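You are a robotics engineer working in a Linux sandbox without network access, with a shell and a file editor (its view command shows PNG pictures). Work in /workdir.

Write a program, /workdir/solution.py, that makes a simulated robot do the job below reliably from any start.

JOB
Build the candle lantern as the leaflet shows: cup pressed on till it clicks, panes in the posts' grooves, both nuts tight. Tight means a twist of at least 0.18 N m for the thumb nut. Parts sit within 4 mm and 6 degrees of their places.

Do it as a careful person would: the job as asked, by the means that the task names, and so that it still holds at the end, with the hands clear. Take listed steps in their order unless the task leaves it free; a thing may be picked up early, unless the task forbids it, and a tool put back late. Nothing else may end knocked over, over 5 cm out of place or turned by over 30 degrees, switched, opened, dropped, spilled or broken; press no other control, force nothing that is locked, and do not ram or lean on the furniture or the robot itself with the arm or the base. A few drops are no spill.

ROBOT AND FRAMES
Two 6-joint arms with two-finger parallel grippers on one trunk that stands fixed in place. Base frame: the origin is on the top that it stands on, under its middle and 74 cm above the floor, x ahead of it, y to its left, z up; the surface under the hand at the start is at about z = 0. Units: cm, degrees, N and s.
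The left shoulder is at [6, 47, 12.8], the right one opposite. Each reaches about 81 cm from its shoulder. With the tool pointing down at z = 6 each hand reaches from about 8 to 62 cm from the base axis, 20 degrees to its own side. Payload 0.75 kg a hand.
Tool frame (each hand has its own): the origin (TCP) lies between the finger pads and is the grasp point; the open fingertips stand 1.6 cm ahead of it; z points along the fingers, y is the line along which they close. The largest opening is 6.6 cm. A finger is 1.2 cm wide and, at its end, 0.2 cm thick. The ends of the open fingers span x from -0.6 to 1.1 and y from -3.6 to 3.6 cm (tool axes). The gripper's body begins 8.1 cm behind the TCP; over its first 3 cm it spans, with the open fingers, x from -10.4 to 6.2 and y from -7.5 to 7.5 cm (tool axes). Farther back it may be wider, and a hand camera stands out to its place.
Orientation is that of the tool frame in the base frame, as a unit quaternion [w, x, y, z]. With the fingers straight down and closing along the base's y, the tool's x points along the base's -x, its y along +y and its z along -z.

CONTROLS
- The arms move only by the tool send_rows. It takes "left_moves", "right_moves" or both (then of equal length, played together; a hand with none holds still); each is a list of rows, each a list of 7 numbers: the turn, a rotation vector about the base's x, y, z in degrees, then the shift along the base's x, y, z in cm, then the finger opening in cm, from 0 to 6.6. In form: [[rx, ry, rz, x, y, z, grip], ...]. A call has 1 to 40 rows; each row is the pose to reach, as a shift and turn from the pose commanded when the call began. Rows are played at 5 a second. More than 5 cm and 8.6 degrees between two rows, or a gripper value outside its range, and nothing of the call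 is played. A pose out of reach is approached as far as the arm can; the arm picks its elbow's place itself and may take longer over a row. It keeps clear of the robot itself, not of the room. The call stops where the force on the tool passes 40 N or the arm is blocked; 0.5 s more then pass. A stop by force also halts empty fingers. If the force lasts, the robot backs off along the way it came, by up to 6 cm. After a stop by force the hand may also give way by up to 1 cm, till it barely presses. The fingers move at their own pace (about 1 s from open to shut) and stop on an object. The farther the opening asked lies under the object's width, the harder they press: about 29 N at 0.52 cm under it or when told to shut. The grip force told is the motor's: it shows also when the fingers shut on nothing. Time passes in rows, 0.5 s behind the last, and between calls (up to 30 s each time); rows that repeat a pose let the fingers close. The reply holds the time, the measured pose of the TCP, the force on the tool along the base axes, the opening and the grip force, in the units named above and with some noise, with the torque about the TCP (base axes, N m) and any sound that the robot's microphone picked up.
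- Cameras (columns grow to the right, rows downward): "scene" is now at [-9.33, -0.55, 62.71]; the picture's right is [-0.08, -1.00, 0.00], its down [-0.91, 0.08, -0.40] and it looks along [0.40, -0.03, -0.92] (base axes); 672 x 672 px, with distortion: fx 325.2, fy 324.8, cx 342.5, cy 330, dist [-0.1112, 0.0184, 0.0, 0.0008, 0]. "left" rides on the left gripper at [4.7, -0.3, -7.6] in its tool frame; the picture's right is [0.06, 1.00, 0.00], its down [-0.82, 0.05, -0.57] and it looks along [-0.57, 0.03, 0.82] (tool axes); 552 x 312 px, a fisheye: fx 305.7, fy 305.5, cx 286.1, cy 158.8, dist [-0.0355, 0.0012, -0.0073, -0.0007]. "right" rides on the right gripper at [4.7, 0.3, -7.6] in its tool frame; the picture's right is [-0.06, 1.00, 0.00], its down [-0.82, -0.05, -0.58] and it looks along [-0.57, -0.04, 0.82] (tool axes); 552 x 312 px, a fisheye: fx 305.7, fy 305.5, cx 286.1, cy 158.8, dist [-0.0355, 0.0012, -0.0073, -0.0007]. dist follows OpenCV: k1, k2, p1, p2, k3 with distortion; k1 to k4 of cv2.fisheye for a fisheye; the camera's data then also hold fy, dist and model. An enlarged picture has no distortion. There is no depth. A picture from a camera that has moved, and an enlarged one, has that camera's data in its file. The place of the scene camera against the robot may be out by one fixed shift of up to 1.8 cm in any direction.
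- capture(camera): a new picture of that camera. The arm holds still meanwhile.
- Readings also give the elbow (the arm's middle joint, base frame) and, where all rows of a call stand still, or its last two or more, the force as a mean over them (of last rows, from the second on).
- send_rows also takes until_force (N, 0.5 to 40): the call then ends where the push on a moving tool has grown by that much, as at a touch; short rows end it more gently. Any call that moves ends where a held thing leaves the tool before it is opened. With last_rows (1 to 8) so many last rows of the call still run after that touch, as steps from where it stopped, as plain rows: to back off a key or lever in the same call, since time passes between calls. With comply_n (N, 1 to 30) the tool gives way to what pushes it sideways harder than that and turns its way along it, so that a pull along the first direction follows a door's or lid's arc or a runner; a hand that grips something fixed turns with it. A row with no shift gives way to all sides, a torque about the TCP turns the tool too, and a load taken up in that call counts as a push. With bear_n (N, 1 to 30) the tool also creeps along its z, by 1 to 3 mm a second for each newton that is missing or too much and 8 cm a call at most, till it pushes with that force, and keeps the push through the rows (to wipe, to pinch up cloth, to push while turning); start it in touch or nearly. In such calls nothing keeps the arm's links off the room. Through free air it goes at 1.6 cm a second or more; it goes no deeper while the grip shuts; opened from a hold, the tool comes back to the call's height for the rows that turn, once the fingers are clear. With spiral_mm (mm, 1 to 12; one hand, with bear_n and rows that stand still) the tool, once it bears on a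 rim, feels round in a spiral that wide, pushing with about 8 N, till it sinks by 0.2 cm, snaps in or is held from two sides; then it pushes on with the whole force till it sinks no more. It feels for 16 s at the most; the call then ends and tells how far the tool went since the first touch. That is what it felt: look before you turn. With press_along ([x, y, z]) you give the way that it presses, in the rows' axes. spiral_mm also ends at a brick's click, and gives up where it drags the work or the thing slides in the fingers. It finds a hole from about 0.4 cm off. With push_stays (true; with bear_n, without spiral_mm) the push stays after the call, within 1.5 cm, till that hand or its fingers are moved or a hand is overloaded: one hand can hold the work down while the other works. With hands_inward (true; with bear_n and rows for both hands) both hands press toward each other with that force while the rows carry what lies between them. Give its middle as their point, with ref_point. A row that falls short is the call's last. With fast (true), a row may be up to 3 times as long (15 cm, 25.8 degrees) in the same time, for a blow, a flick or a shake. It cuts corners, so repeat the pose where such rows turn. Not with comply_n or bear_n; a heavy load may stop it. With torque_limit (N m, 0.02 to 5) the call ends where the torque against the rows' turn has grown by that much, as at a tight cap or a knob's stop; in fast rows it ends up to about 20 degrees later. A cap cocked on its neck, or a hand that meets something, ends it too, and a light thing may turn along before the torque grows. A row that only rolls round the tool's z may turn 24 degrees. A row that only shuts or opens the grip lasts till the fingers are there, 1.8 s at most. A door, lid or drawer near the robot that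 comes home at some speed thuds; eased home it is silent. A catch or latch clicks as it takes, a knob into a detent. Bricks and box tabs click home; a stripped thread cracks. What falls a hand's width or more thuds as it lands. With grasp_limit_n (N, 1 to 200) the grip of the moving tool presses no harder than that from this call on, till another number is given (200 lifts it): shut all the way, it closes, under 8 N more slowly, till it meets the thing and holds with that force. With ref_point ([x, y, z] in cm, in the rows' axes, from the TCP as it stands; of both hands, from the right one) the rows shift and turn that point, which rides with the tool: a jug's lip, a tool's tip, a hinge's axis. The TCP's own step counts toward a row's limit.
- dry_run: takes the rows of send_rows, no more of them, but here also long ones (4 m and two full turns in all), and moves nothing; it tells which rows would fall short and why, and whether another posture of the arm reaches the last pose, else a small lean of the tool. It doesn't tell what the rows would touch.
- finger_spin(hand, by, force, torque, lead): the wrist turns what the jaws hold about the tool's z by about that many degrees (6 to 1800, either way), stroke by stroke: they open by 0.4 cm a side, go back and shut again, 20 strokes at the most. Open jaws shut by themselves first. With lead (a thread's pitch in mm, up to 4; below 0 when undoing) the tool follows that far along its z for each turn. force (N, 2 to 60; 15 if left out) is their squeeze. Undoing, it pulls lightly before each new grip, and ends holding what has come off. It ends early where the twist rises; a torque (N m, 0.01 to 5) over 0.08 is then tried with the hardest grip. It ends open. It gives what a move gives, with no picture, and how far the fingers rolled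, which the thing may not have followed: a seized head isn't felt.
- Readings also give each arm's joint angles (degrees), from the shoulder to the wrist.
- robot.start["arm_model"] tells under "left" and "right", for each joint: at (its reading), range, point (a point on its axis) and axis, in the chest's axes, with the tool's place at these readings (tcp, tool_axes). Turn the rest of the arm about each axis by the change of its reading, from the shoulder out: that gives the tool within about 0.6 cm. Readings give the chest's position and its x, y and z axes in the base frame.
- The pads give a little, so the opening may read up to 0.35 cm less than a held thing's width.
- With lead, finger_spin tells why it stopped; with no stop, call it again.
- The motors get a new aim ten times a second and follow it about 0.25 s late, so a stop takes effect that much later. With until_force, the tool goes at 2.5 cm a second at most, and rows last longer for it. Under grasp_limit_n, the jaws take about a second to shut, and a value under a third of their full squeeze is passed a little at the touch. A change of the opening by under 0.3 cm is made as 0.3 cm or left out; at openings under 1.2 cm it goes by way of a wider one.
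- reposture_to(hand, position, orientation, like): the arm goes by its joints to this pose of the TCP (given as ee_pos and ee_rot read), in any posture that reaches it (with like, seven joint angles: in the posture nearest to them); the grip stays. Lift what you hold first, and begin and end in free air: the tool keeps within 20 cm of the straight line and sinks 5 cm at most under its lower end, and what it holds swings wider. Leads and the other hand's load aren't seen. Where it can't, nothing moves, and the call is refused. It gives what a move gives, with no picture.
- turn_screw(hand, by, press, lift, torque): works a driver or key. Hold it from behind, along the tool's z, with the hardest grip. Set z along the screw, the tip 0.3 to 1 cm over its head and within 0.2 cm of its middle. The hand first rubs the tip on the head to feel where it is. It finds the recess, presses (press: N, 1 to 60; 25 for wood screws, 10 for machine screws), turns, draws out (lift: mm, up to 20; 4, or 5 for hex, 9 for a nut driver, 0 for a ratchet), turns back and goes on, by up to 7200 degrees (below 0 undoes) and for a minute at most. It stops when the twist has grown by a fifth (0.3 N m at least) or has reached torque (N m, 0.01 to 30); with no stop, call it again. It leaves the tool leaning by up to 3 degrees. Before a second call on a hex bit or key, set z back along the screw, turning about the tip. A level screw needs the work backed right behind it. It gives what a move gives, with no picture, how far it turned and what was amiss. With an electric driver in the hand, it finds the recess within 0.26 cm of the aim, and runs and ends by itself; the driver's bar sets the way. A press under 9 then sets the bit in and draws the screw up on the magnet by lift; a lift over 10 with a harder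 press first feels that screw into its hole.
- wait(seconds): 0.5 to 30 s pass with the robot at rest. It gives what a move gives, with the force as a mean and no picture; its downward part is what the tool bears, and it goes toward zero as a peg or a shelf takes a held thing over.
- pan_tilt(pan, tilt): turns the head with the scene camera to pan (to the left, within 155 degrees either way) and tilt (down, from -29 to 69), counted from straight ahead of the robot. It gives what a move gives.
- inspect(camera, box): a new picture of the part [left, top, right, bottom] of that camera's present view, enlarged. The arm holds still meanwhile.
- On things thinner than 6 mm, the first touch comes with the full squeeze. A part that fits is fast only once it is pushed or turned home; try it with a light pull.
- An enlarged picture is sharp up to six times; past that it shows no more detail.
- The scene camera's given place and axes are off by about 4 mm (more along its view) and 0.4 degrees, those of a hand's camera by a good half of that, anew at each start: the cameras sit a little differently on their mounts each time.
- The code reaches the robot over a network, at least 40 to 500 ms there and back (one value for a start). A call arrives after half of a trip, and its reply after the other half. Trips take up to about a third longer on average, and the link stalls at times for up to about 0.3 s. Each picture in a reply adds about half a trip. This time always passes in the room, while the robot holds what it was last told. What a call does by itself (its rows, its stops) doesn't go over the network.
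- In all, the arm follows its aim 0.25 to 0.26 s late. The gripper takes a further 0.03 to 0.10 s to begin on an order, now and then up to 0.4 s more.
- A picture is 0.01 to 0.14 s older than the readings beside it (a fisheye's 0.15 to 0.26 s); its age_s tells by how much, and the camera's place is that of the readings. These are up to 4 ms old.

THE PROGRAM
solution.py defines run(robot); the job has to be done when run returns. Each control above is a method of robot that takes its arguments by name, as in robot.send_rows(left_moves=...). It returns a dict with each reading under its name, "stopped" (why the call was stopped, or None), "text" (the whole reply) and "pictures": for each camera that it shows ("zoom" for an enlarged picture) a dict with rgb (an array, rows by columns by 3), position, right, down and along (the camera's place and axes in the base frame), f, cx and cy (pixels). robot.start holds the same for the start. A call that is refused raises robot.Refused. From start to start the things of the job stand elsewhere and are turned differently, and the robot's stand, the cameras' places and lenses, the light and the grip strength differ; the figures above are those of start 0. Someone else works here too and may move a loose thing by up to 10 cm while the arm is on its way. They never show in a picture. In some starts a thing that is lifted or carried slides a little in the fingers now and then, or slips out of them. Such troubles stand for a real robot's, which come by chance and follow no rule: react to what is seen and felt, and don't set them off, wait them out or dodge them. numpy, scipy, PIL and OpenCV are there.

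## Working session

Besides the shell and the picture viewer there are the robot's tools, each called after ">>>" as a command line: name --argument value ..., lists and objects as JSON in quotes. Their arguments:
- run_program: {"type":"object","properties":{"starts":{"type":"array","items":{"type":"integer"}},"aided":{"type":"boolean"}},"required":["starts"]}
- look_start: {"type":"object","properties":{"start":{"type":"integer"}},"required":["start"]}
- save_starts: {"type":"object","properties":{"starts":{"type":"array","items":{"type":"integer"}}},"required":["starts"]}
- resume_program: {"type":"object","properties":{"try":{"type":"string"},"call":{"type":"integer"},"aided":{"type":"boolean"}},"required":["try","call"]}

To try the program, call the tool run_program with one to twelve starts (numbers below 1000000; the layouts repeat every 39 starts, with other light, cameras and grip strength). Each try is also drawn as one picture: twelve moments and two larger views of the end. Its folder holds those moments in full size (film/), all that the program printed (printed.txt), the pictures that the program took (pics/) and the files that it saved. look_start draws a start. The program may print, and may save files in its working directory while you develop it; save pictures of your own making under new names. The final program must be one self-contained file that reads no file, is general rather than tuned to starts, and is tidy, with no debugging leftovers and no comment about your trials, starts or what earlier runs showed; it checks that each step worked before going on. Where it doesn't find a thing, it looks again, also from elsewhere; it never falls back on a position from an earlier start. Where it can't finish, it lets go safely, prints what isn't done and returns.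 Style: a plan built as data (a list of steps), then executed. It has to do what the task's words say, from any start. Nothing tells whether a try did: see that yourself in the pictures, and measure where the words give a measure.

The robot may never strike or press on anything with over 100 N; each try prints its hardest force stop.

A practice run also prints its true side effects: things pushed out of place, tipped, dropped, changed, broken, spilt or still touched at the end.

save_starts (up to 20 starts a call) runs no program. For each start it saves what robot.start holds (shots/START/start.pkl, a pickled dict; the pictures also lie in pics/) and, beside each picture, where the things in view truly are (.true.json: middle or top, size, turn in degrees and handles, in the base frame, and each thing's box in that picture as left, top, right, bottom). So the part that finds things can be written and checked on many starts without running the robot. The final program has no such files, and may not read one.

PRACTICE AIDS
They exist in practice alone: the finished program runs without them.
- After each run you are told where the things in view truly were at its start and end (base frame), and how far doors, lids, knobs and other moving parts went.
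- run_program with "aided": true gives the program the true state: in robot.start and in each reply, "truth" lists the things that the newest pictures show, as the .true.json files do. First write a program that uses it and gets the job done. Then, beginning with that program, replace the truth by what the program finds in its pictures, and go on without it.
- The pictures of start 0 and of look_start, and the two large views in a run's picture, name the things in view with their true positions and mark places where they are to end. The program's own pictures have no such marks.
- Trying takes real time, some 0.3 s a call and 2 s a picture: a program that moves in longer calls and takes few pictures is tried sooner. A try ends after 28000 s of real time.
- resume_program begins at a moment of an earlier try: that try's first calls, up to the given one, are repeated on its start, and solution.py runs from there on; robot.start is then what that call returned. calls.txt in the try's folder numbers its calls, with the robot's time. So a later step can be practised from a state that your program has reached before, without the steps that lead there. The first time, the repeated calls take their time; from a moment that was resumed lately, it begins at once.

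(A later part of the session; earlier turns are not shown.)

```bash
cd /workdir && ls && wc -l src/*.py && cat harness.py
```

```text
__pycache__
cal5.pkl
cal5left.pkl
cal5right.pkl
dev.py
dry.py
dry_1.txt
dry_a.txt
dry_b.txt
dryall.sh
explib.py
harness.py
kin0.py
layouts.json
mont.py
ov.py
parfit.py
pics
plot.py
runs
shots
solution.py
src
src_old
start0
t1.py
t10.py
t11.py
t12.py
t13.py
t14.py
t15.py
t16.py
t17.py
t18.py
t19.py
t2.py
t20.py
t21.py
t22.py
t23.py
t24.py
t25.py
t26.py
t3.py
t4.py
t5.py
t6.py
t7.py
t8.py
t9.py
tab.py
    78 src/a_geom.py
   155 src/b_shape.py
   195 src/c_parts.py
   326 src/d_view.py
   144 src/e_kin.py
   178 src/f_arm.py
   101 src/g_plan.py
   164 src/h_sight.py
   146 src/j_job.py
   273 src/k_move.py
   363 src/l_build.py
    63 src/m_plan.py
  2186 total
"""dev only: logging, checkpoints, truth"""
from dev import *
import dev,os,traceback
LOG=open('log.txt','w') if not os.getcwd().rstrip('/').endswith('workdir') else sys.stdout
class Counted:
    def __init__(s,robot,n=0): s.__dict__.update(r=robot,n=n,truth=None,last=None,t=0,pic=None)
    def __getattr__(s,k):
        a=getattr(s.r,k)
        if k in('start','Refused'): return a
        def f(**kw):
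            s.__dict__['n']+=1; r=a(**kw); s.__dict__['last']=r
            if r.get('truth'):
                s.__dict__['truth']=r['truth']
                if k in('capture','inspect'): print(json.dumps([s.n,[(t['name'],t['centre'],t['yaw'],t['tilt'],t['foot_top_z']) for t in r['truth']]]),file=open('truth.txt','a'))
            if 't' in r: s.__dict__['t']=r['t']
            if r.get('stopped'): log('STOPPED',r['stopped'])
            extra=[l for l in r['text'].split('\n') if not l.startswith(('t:','left_','right_','chest','head pan','left joints allow','right joints allow','taken','truth'))] if k not in('capture','inspect') else []
            if extra: log('EXTRA',extra,[k for k in r if not k.startswith(('left_','right_','chest','head')) and k not in('t','text','pictures','stopped','truth')])
            return r
        return f
R=[None]
def log(*a):
    print('[%d %.0fs]'%((R[0].n,R[0].t) if R[0] else (0,0)),*a,file=LOG,flush=True)
dev.log=log
def fmt(T): return '(%.2f %.2f %.2f y%.1f l%.1f)'%(*T[:3,3],yaw_of(T),lean_of(T))
_measure=Sight.measure
def measure(self,arm,views,bodies,loose,*a,**k):
    t=time.process_time(); h0=arm.hand.pose if arm else None; fits=[]
    _undo=Loose.undo; shots=[]
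    def draw():
        if not shots: shots.append([overlay(v,bodies,self.screens()) for v in views])
    def undo(s): draw(); _undo(s)
    _q=Fit.quality
    def q(s,b=None): fits[:]=[s]; return _q(s,b)
    Loose.undo=undo; Fit.quality=q
    try: f=_measure(self,arm,views,bodies,loose,*a,**k)
    finally: Loose.undo=_undo; Fit.quality=_q
    draw(); os.makedirs('ov',exist_ok=True); mont(shots[0],len(views),'ov/%04d.jpg'%R[0].n)
    log('look',arm.side[0] if arm else '-','OK' if f else 'FAIL',' '.join('%s %.2f/%d'%(b.name[:6],fits[0].quality(b),fits[0].seen[b]) for b in bodies[:4]),'| hand',offset(arm.hand.pose,h0) if arm else '',
        *['| %s %s'%(l.body.name,offset(l.frame(),(l.first if l.body.parent is None else l.body.parent.pose@l.first)@l.pivot)) for l in loose[:2]],'%.1fs'%(time.process_time()-t))
    return f
Sight.measure=measure
def wrap_robot(robot,n=0): R[0]=Counted(robot,n); return R[0]
KINDS={k.name:k for k in list(globals().values()) if isinstance(k,Kind)}
class Pk(pickle.Pickler):
    def persistent_id(s,o):
        if isinstance(o,Kind): return ('kind',o.name)
        if isinstance(o,Counted): return ('robot','')
        if isinstance(o,Shape):
            for k in KINDS.values():
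                if k.shape is o: return ('shape',k.name)
        if isinstance(o,Seat): return ('seat',o.name)
def seats_of(plan):
    out={}
    for step in plan:
        for a in step[2:]:
            for s in a if isinstance(a,list) else [a]:
                if isinstance(s,Seat): out[s.name]=s
    return out
def save(b,plan,number,tag=''):
    with open('state_%d.pkl'%R[0].n,'wb') as f: Pk(f).dump((b,{n:(s.part,s.turn) for n,s in seats_of(plan).items()},plan[number][0],R[0].n))
    log('=====',plan[number][0],tag,'cpu %.0f'%time.process_time())
def load(robot,path):
    plan=make_plan(); seats=seats_of(plan); c=wrap_robot(robot) if robot else None
    class Up(pickle.Unpickler):
        def persistent_load(s,p): return {'kind':lambda:KINDS[p[1]],'shape':lambda:KINDS[p[1]].shape,'robot':lambda:c,'seat':lambda:seats[p[1]]}[p[0]]()
    b,st,name,n=Up(open('/workdir/runs/'+path,'rb')).load()
    for k,(part,turn) in st.items(): seats[k].part,seats[k].turn=part,turn
    if robot:
        c.__dict__['n']=n
        for a in b.arms:
            if a.side+'_ee_pos' in robot.start: assert np.abs(a.linkage.read(robot.start,a.side)-a.joints).max()<1,'wrong call'
    if os.path.exists('/workdir/upgrade.py'): exec(open('/workdir/upgrade.py').read(),{**globals(),'b':b,'plan':plan})
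    return b,plan,[s[0] for s in plan].index(name)
def show_truth(*names):
    for t in R[0].truth or []:
        if any(n in t['name'] for n in names): log('   truth',t['name'],t['centre'],t['yaw'],t['tilt'],t['foot_top_z'])
_nudge=Rig.nudge
VERBOSE=[0]
def nudge(self,arm,goal,point,shift):
    b=apply(arm.hand.pose,point); _nudge(self,arm,goal,point,shift); a=apply(arm.hand.pose,point)
    if VERBOSE[0]: log('   nudge',shift,'gone',a-b,'miss',apply(goal,point)-a,offset(goal,arm.hand.pose)[3:],'F',arm.force)
Rig.nudge=nudge
def _print(*a): log('PRINT',*a); print(*a)
dev.print=_print
def main(robot,path=None,until=None,strict=False):
    if path: b,plan,first=load(robot,path)
    else: b,plan,first=Builder(wrap_robot(robot)),make_plan(),0
    for number,step in list(enumerate(plan))[first:]:
        save(b,plan,number)
        if until and step[0].startswith(until): return b
        if step[0]=='press the cup on':
            for p in b.parts(): log('   map',p.name,fmt(p.pose))
        try: ok=carry_out(b,step,*([1] if strict else []))
        except Exception: log(traceback.format_exc()); raise
        if not ok:
            if not strict: carry_out(b,("let go",Builder.give_up),2)
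            print('not done:',step[0]); return b
    log('BUILT'); print('built in %.0f s'%R[0].t); return b
NAMES={'lantern base':BASE,'beeswax candle':CANDLE,'corner post':CORNER_POST,'glass pane':GLASS,'top frame':TOP_FRAME,'copper hood':HOOD,'strap handle':STRAP,'candle cup':CUP,'thumb nut':NUT}
```

```bash
cd /workdir && cat src/a_geom.py src/b_shape.py src/c_parts.py
```

```text
from functools import cache, cached_property
from itertools import islice, product

import cv2
import numpy as np
from scipy.spatial.transform import Rotation

X, Y, Z = np.eye(3)


# ---------------------------------------------------------------- geometry (cm, degrees)

def rot(vector):
    """Rotation matrix of a rotation vector in degrees."""
    return cv2.Rodrigues(np.radians(np.asarray(vector, float)))[0]


def turn_of(matrix):
    """Rotation vector, in degrees, of a rotation matrix or a pose."""
    return Rotation.from_matrix(matrix[:3, :3]).as_rotvec(degrees=True)


def pose(place=(0, 0, 0), axes=np.eye(3)):
    result = np.eye(4)
    result[:3, :3], result[:3, 3] = axes, place
    return result


def flat(x, y, yaw=0.0, z=0.0):
    """Pose of an upright thing."""
    return pose((x, y, z), rot(yaw * Z))


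def inv(frame):
    return pose(-frame[:3, :3].T @ frame[:3, 3], frame[:3, :3].T)


def apply(frame, points):
    return np.asarray(points, float) @ frame[:3, :3].T + frame[:3, 3]


def shifted(frame, shift):
    return pose(frame[:3, 3] + shift, frame[:3, :3])


def yaw_of(frame):
    return np.degrees(np.arctan2(frame[1, 0], frame[0, 0]))


def lean_of(frame):
    return np.degrees(np.arccos(np.clip(frame[2, 2], -1, 1)))


def wrap(angle, period=360.0):
    return (angle + period / 2) % period - period / 2


def length(vector):
    return np.linalg.norm(vector, axis=-1)


def unit(vector):
    return vector / np.maximum(length(vector), 1e-9)[..., None]


def offset(goal, frame):
    """Shift and turn, in the world's axes, that take frame to goal."""
    return np.r_[goal[:3, 3] - frame[:3, 3], turn_of(goal[:3, :3] @ frame[:3, :3].T)]


def moved(frame, step):
    """Inverse of offset."""
    return pose(frame[:3, 3] + step[:3], rot(step[3:]) @ frame[:3, :3])


def hand_down(heading, tilt=0.0):
    """Tool axes: fingers down, camera looking along heading, fingertips swung that way by tilt."""
    return rot(heading * Z) @ rot(-tilt * Y) @ np.diag([-1.0, 1.0, -1.0])


# ---------------------------------------------------------------- shapes

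def oblong(half_x, half_y, z, x=0.0, y=0.0):
    return np.array([[x + a * half_x, y + b * half_y, z] for a, b in ((-1, -1), (1, -1), (1, 1), (-1, 1))])


def ring(radius, z, x=0.0, y=0.0, sides=20):
    angles = np.arange(sides) * 2 * np.pi / sides
    return np.c_[x + radius * np.cos(angles), y + radius * np.sin(angles), np.full(sides, z)]


class Shape:
    """A thing's outline: edges that pictures show, and convex solids that hide what is behind them."""

    def __init__(self):
        self.edges = np.zeros((0, 14))  # two ends, the two faces' normals, outline only, weight
        self.solids = []                # planes (normal, distance) of each solid
        self.corners = []
        self.clear = False              # glass hides nothing

    def line(self, start, end, normal, other=None, outline=False, weight=1.0):
        other = normal if other is None else other
        self.edges = np.vstack([self.edges, np.r_[start, end, normal, other, outline, weight]])
        return self

    def loop(self, points, normal=Z, weight=1.0):
        for start, end in zip(points, np.roll(points, -1, 0)):
            self.line(start, end, normal, weight=weight)
        return self

    def block(self, low, high, weights=(1.0, 1.0, 1.0), solid=True):
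        """A solid between two polygons; weights are for its lower rim, its sides and its upper rim."""
        count = len(low)
        middle = np.r_[low, high].mean(0)
        after = np.roll(np.arange(count), -1)
        normals = unit(np.vstack([np.cross(low[after] - low, high - low),
                                  np.cross(low[1] - low[0], low[2] - low[1]),
                                  np.cross(high[1] - high[0], high[2] - high[1])]))
        anchors = np.vstack([low, low[:1], high[:1]])
        normals *= np.sign(np.sum(normals * (anchors - middle), 1))[:, None]
        for i, j in enumerate(after):
            if weights[0]:
                self.line(low[i], low[j], normals[i], normals[-2], weight=weights[0])
            if weights[1]:
                self.line(low[j], high[j], normals[i], normals[j], count > 8, weights[1])
            if weights[2]:
                self.line(high[i], high[j], normals[i], normals[-1], weight=weights[2])
        if solid:
            self.solids.append(np.c_[normals, np.sum(normals * anchors, 1)])
            self.corners.append(np.r_[low, high])
        return self

    def box(self, half_x, half_y, bottom, top, x=0.0, y=0.0, **options):
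        return self.block(oblong(half_x, half_y, bottom, x, y), oblong(half_x, half_y, top, x, y), **options)

    def round(self, radius, bottom, top, x=0.0, y=0.0, sides=20, **options):
        return self.block(ring(radius, bottom, x, y, sides), ring(radius, top, x, y, sides), **options)

    def hides(self, points, eye, margin=-0.03):
        """Which of the points a solid, other than the eye's own housing, hides (all in the shape's own frame)."""
        hidden = np.zeros(len(points), bool)
        for planes in () if self.clear else self.solids:
            at_point = points @ planes[:, :3].T - planes[:, 3] - margin
            at_eye = planes[:, :3] @ eye - planes[:, 3] - margin
            if at_eye.max() < 0.5:
                continue
            slope = at_eye - at_point
            crossing = -at_point / np.where(np.abs(slope) < 1e-9, 1e-9, slope)
            enters = np.where(slope < 0, crossing, 0).max(1).clip(0)
            leaves = np.where(slope >= 0, crossing, 1).min(1).clip(None, 1)
            hidden |= enters < leaves
        return hidden

    @cached_property
    def cloud(self):
        """Points along the edges of its solids."""
        points = []
        for corners in self.corners:
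            low, high = np.split(corners, 2)
            for start, end in zip(np.r_[low, high, low], np.r_[np.roll(low, 1, 0), np.roll(high, 1, 0), high]):
                points.append(np.linspace(start, end, int(length(end - start) / 0.9) + 1, endpoint=False))
        return np.vstack(points)

    @cached_property
    def bounds(self):
        """The middle and the half sides of the box around it."""
        low, high = self.cloud.min(0), self.cloud.max(0)
        return (low + high) / 2, (high - low) / 2

    @cached_property
    def block_around(self):
        (x, y, z), half = self.bounds
        return Shape().box(half[0], half[1], z - half[2], z + half[2], x, y, weights=(0, 0, 0))

    @cached_property
    def planes(self):
        return np.vstack(self.solids), np.cumsum([0] + [len(solid) for solid in self.solids[:-1]])

    def distances(self, points):
        planes, starts = self.planes
        return np.maximum.reduceat(points @ planes[:, :3].T - planes[:, 3], starts, 1).min(1)

    def distance(self, points):
        """How near the nearest of the points (in its own frame) comes, up to FAR."""
        middle, half = self.bounds
        points = points[np.all(np.abs(points - middle) < half + FAR, 1)]
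        return min(FAR, self.distances(points).min()) if len(points) else FAR

    @cached_property
    def filling(self):
        """Points spread through its solids."""
        middle, half = self.bounds
        points = middle + half * np.random.default_rng(0).uniform(-1, 1, (6000, 3))
        return points[self.distances(points) < 0][:64]


FAR = 3.0


def gap(shape, frame, other, other_frame):
    """The distance between two shapes, up to FAR; below zero where they overlap."""
    between = inv(other_frame) @ frame
    (middle, half), (other_middle, other_half) = shape.bounds, other.bounds
    if np.any(np.abs(apply(between, middle) - other_middle) > other_half + np.abs(between[:3, :3]) @ half + FAR):
        return FAR
    return min(other.distance(apply(between, shape.cloud)), shape.distance(apply(inv(between), other.cloud)))


class Body:
    """Something with a pose: free in the room, or riding on a parent (a hand, the lantern's base)."""

    def __init__(self, name, shape=None, local=np.eye(4), parent=None):
        self.name, self.shape, self.local, self.parent = name, shape, local.copy(), parent

    @property
    def pose(self):
        return self.local if self.parent is None else self.parent.pose @ self.local

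    @pose.setter
    def pose(self, value):
        self.local = value.copy() if self.parent is None else inv(self.parent.pose) @ value

    @property
    def place(self):
        return self.pose[:3, 3]

    def attach(self, parent):
        now = self.pose
        self.parent = parent
        self.pose = now

    def rides_on(self, other):
        return self is other or (self.parent is not None and self.parent.rides_on(other))


# ---------------------------------------------------------------- the kit's parts (origin: middle of the foot)

BOARD = 2.2       # thickness of the base
SOCKET = 4.8      # the posts' sockets, from the base's middle
ROD = 8.5         # the rods, from the base's middle
ROD_TOP = 19.0
POST = 13.0       # a post between its shoulders
TENON = 1.5
PANE = 12.9
FRAME = 1.6
FOOT = 0.28       # thickness of the strap's feet
PITCH = 0.1       # of the rods' thread
CORNERS = ((1, 1), (-1, 1), (-1, -1), (1, -1))


def base_shape():
    shape = Shape().box(10, 6.8, 0, BOARD, weights=(0.3, 0.5, 1))
    for a, b in CORNERS:
        shape.loop(oblong(0.54, 0.54, BOARD, a * SOCKET, b * SOCKET), weight=1.5)
    for x in (-ROD, ROD):
        shape.round(0.29, BOARD + 0.3, ROD_TOP - 0.05, x, sides=12, weights=(0, 0.6, 1))
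        shape.round(0.59, BOARD, BOARD + 0.3, x, sides=6, weights=(0.3, 0, 1))
    return shape.round(0.38, BOARD, BOARD + 0.7, sides=12)


def frame_shape():
    shape = Shape().box(10, 6.8, 0, FRAME, weights=(0.3, 0.5, 1), solid=False)
    for side in (-1, 1):
        shape.box(3.5, 6.8, 0, FRAME, x=6.5 * side, weights=(0, 0, 0))
        shape.box(3.2, 1.9, 0, FRAME, y=4.9 * side, weights=(0, 0, 0))
        shape.loop(ring(0.4, FRAME, side * ROD, sides=12), weight=1.5)
    for a, b in CORNERS:
        shape.loop(oblong(0.59, 0.59, FRAME, a * SOCKET, b * SOCKET), weight=1.5)
    return shape.loop(oblong(3.0, 3.0, FRAME))


def post_shape(grooves=True):
    """A post; its grooves are in the faces that look along +x and +y."""
    shape = Shape().box(1.09, 1.09, 0, POST)
    for shoulder, way in ((POST, 1), (0, -1)):
        neck = shoulder + way * (TENON - 0.15)
        shape.box(0.5, 0.5, shoulder, neck, weights=(0.5, 1, 1))
        shape.block(oblong(0.5, 0.5, neck), oblong(0.35, 0.35, shoulder + way * TENON), weights=(0, 0, 0.7))
    if grooves:
        for out, across in ((X, Y), (Y, X)):
            for side in (-0.25, 0.25):
                lip = 1.09 * out + side * across
                shape.line(lip, lip + POST * Z, out, weight=0.7)
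                shape.line(lip + POST * Z, 0.5 * out + side * across + POST * Z, Z)
    return shape


def pane_shape():
    shape = Shape().box(4.15, 0.16, 0, PANE)
    shape.clear = True
    return shape


def cup_shape():
    shape = Shape().round(2.8, 0, 0.25, sides=32, weights=(0.4, 0, 1))
    shape.round(0.9, 0.25, 1.25, weights=(0, 0.5, 0)).round(1.41, 1.25, 3.4, weights=(0.4, 1, 1))
    return shape.loop(ring(1.13, 3.4))


def candle_shape():
    shape = Shape().round(1.05, 0.2, 6.7).round(0.08, 7.0, 7.77, sides=10, weights=(0, 0.3, 1))
    return shape.block(ring(1.05, 6.7), ring(0.75, 7.0), weights=(0, 0, 0.3))


def hood_shape():
    shape = Shape().box(2.85, 2.85, 0, 0.8, weights=(0, 0, 0)).box(3.9, 3.9, 0.8, 1.1, weights=(0.5, 0, 1))
    shape.block(oblong(3.9, 3.9, 1.1), oblong(1.4, 1.4, 3.22), weights=(0, 1, 1))
    shape.round(1.29, 3.22, 5.0, weights=(0.3, 0.7, 0))
    return shape.block(ring(1.62, 5.0), ring(0.1, 5.6), weights=(1, 0, 0))


def strap_shape():
    shape = Shape()
    for side in (-1, 1):
        shape.box(2.27, 1.1, 0, FOOT, side * 7.43, weights=(0.5, 0, 1))
        shape.loop(ring(0.41, FOOT, side * ROD, sides=12))
    half = np.array([(5.31, 0.25), (5.13, 4.5), (3.96, 6.5), (1.81, 7.48)])
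    arch = np.r_[half, half[::-1] * [-1, 1]]
    for start, end in zip(arch, arch[1:]):
        out = unit(end - start)[::-1] * [0.115, -0.115]
        side = np.array([start - out, start + out, end + out, end - out])
        shape.block(np.insert(side, 1, -0.9, 1), np.insert(side, 1, 0.9, 1), weights=(0.7, 0, 0.7))
    return shape


def nut_shape():
    shape = Shape().round(0.75, 0, 0.5, sides=12, weights=(0, 0, 0)).round(1.28, 0.5, 1.6, weights=(0.7, 1, 1))
    return shape.loop(ring(0.34, 1.6, sides=12), weight=2)


def rack_shape(half_x, half_y, height):
    return Shape().box(half_x, half_y, 0, height, weights=(0.3, 0.5, 1))


def lantern_shape():
    """The room that the finished lantern takes."""
    return Shape().box(10, 6.8, 0, ROD_TOP, weights=(0, 0, 0)).box(5.4, 3.9, ROD_TOP, 24.5, weights=(0, 0, 0))


def leaflet_shape():
    return Shape().block(oblong(0.6, 21.3, 0, 0.4), oblong(0.6, 21.3, 26, 14.9), weights=(0, 0, 0))


def finger_outline():
    """The edges of the open fingers that their own camera sees."""
    shape = Shape()
    for side in (-1, 1):
        near, far = np.array([0.86, 3.3 * side, 1.58]), np.array([-0.15, 3.3 * side, 1.58])
        shape.line(near, far, -Z, weight=2).line(far, far + [-0.67, 0, -4], -Z)
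        shape.line(near + 0.05 * side * Y, near + [0.425, 1.45 * side, -2.5], -Z)
    return shape


@cache
def hand_shape(opening):
    """The gripper's solids in its tool frame."""
    shape, none = Shape(), (0, 0, 0)
    for side in (-1, 1):
        inner = side * opening / 2
        shape.block(oblong(0.58, 0.13, 1.62, 0.35, inner + side * 0.1),
                    oblong(1.9, 1.2, -4.6, 0.55, inner + side * 1.17), weights=none)
        shape.box(2.2, 1.0, -8.1, -4.6, 0.3, inner + side * 1.45, weights=none)
    shape.box(2.6, 7.5, -10.8, -8.1, weights=none).box(3.0, 2.6, -21, -10.8, weights=none)
    return shape.box(3.9, 2.4, -13.5, -8.1, -6.5, weights=none).box(1.5, 1.3, -10.6, -8.1, 4.7, weights=none)


def limb_shape(half, span):
    return Shape().box(half, half, -half, span + half, weights=(0, 0, 0))


def pedestal_shape():
    shape = Shape().round(11.0, 0, 1.2, sides=8, weights=(0, 0, 0)).round(7.5, 0, 14, sides=8, weights=(0, 0, 0))
    return shape.box(7, 6, 0, 7, x=-13, weights=(0, 0, 0))


def mast_shape(head):
    shape = Shape().round(5.7, 0, 2.5, sides=12, weights=(0, 0, 0))
    return shape.block(oblong(3, 3, 0), oblong(3, 3, head[2] - 8, head[0] - 3, head[1]), weights=(0, 0, 0))


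WIDE = 6.6  # the hand's largest opening
PAD = 0.25  # the middle of the finger pads, along the tool's x


class Kind:
    """A kind of part: its shape, the turn that leaves it looking the same, and how it is gripped."""

    def __init__(self, name, shape, period, width=0.0, points=(), every=15, depth=0.0, tint="warm", stock=()):
        self.name, self.shape, self.period, self.width, self.depth = name, shape, period, width, depth
        self.tint, self.stock = tint, stock  # of a rack: the kind and the pose of each part in it
        self.points = np.array(points, float)
        self.holds = list(product(self.points, range(0, 360, every)))
        self.round = period == 15
        self.opening = min(width + (2.0 if width > 1 else 0.95), WIDE)
        self.height = shape.cloud[:, 2].max()
        self.point = np.array([PAD, 0, depth])  # where the hand holds it, in the tool's frame
        self.overlap = self.height - points[0][2] - depth + 1.6 if points else 0.0  # of the fingers and the part

    def grips(self, tilt):
        """Poses of the tool in the part's frame."""
        return [pose(point, hand_down(heading, tilt)) @ pose(-self.point) for point, heading in self.holds]

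    def clear_of(self, tool, spare=0.8):
        """The tool drawn back from a grip until the fingertips are off the part."""
        return tool @ pose(-(self.overlap + spare) * Z)


BASE = Kind("base", base_shape(), 180)
CUP = Kind("cup", cup_shape(), 15, 2.82, [(0, 0, 2.4)], depth=0.5)
CANDLE = Kind("candle", candle_shape(), 15, 2.1, [(0, 0, 5.6)], depth=0.3)
CORNER_POST = Kind("post", post_shape(), 360, 2.18, [(0, 0, 11.3)], 90)
GLASS = Kind("pane", pane_shape(), 180, 0.3, [(0, 0, 10.0)], 180)
TOP_FRAME = Kind("frame", frame_shape(), 180, 3.8, [(0, 4.9, 0.9), (0, -4.9, 0.9)], 180, 0.95)
HOOD = Kind("hood", hood_shape(), 90, 3.24, [(0, 0, 4.6)], depth=0.4)
STRAP = Kind("strap", strap_shape(), 180, 1.8, [(0, 0, 7.5)], 180, 0.3, "black")
NUT = Kind("nut", nut_shape(), 15, 2.54, [(0, 0, 1.1)], depth=0.95)
POST_RACK = Kind("post rack", rack_shape(2.17, 11.0, 2.0), 180,
                 stock=[(CORNER_POST, flat(0, 5.6 * k - 8.4, z=2.0)) for k in range(4)])
PANE_RACK = Kind("pane rack", rack_shape(5.2, 10.0, 2.73), 180, tint="glassy",
                 stock=[(GLASS, flat(0, 5.0 * k - 7.5, z=0.5)) for k in range(4)])
LARGE = (TOP_FRAME, BASE, POST_RACK, PANE_RACK)
SMALL = (HOOD, STRAP, CUP, CANDLE, NUT, NUT)


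class Part(Body):
    def __init__(self, kind, frame=np.eye(4), parent=None):
        super().__init__(kind.name, kind.shape, frame, parent)
        self.kind = kind
```

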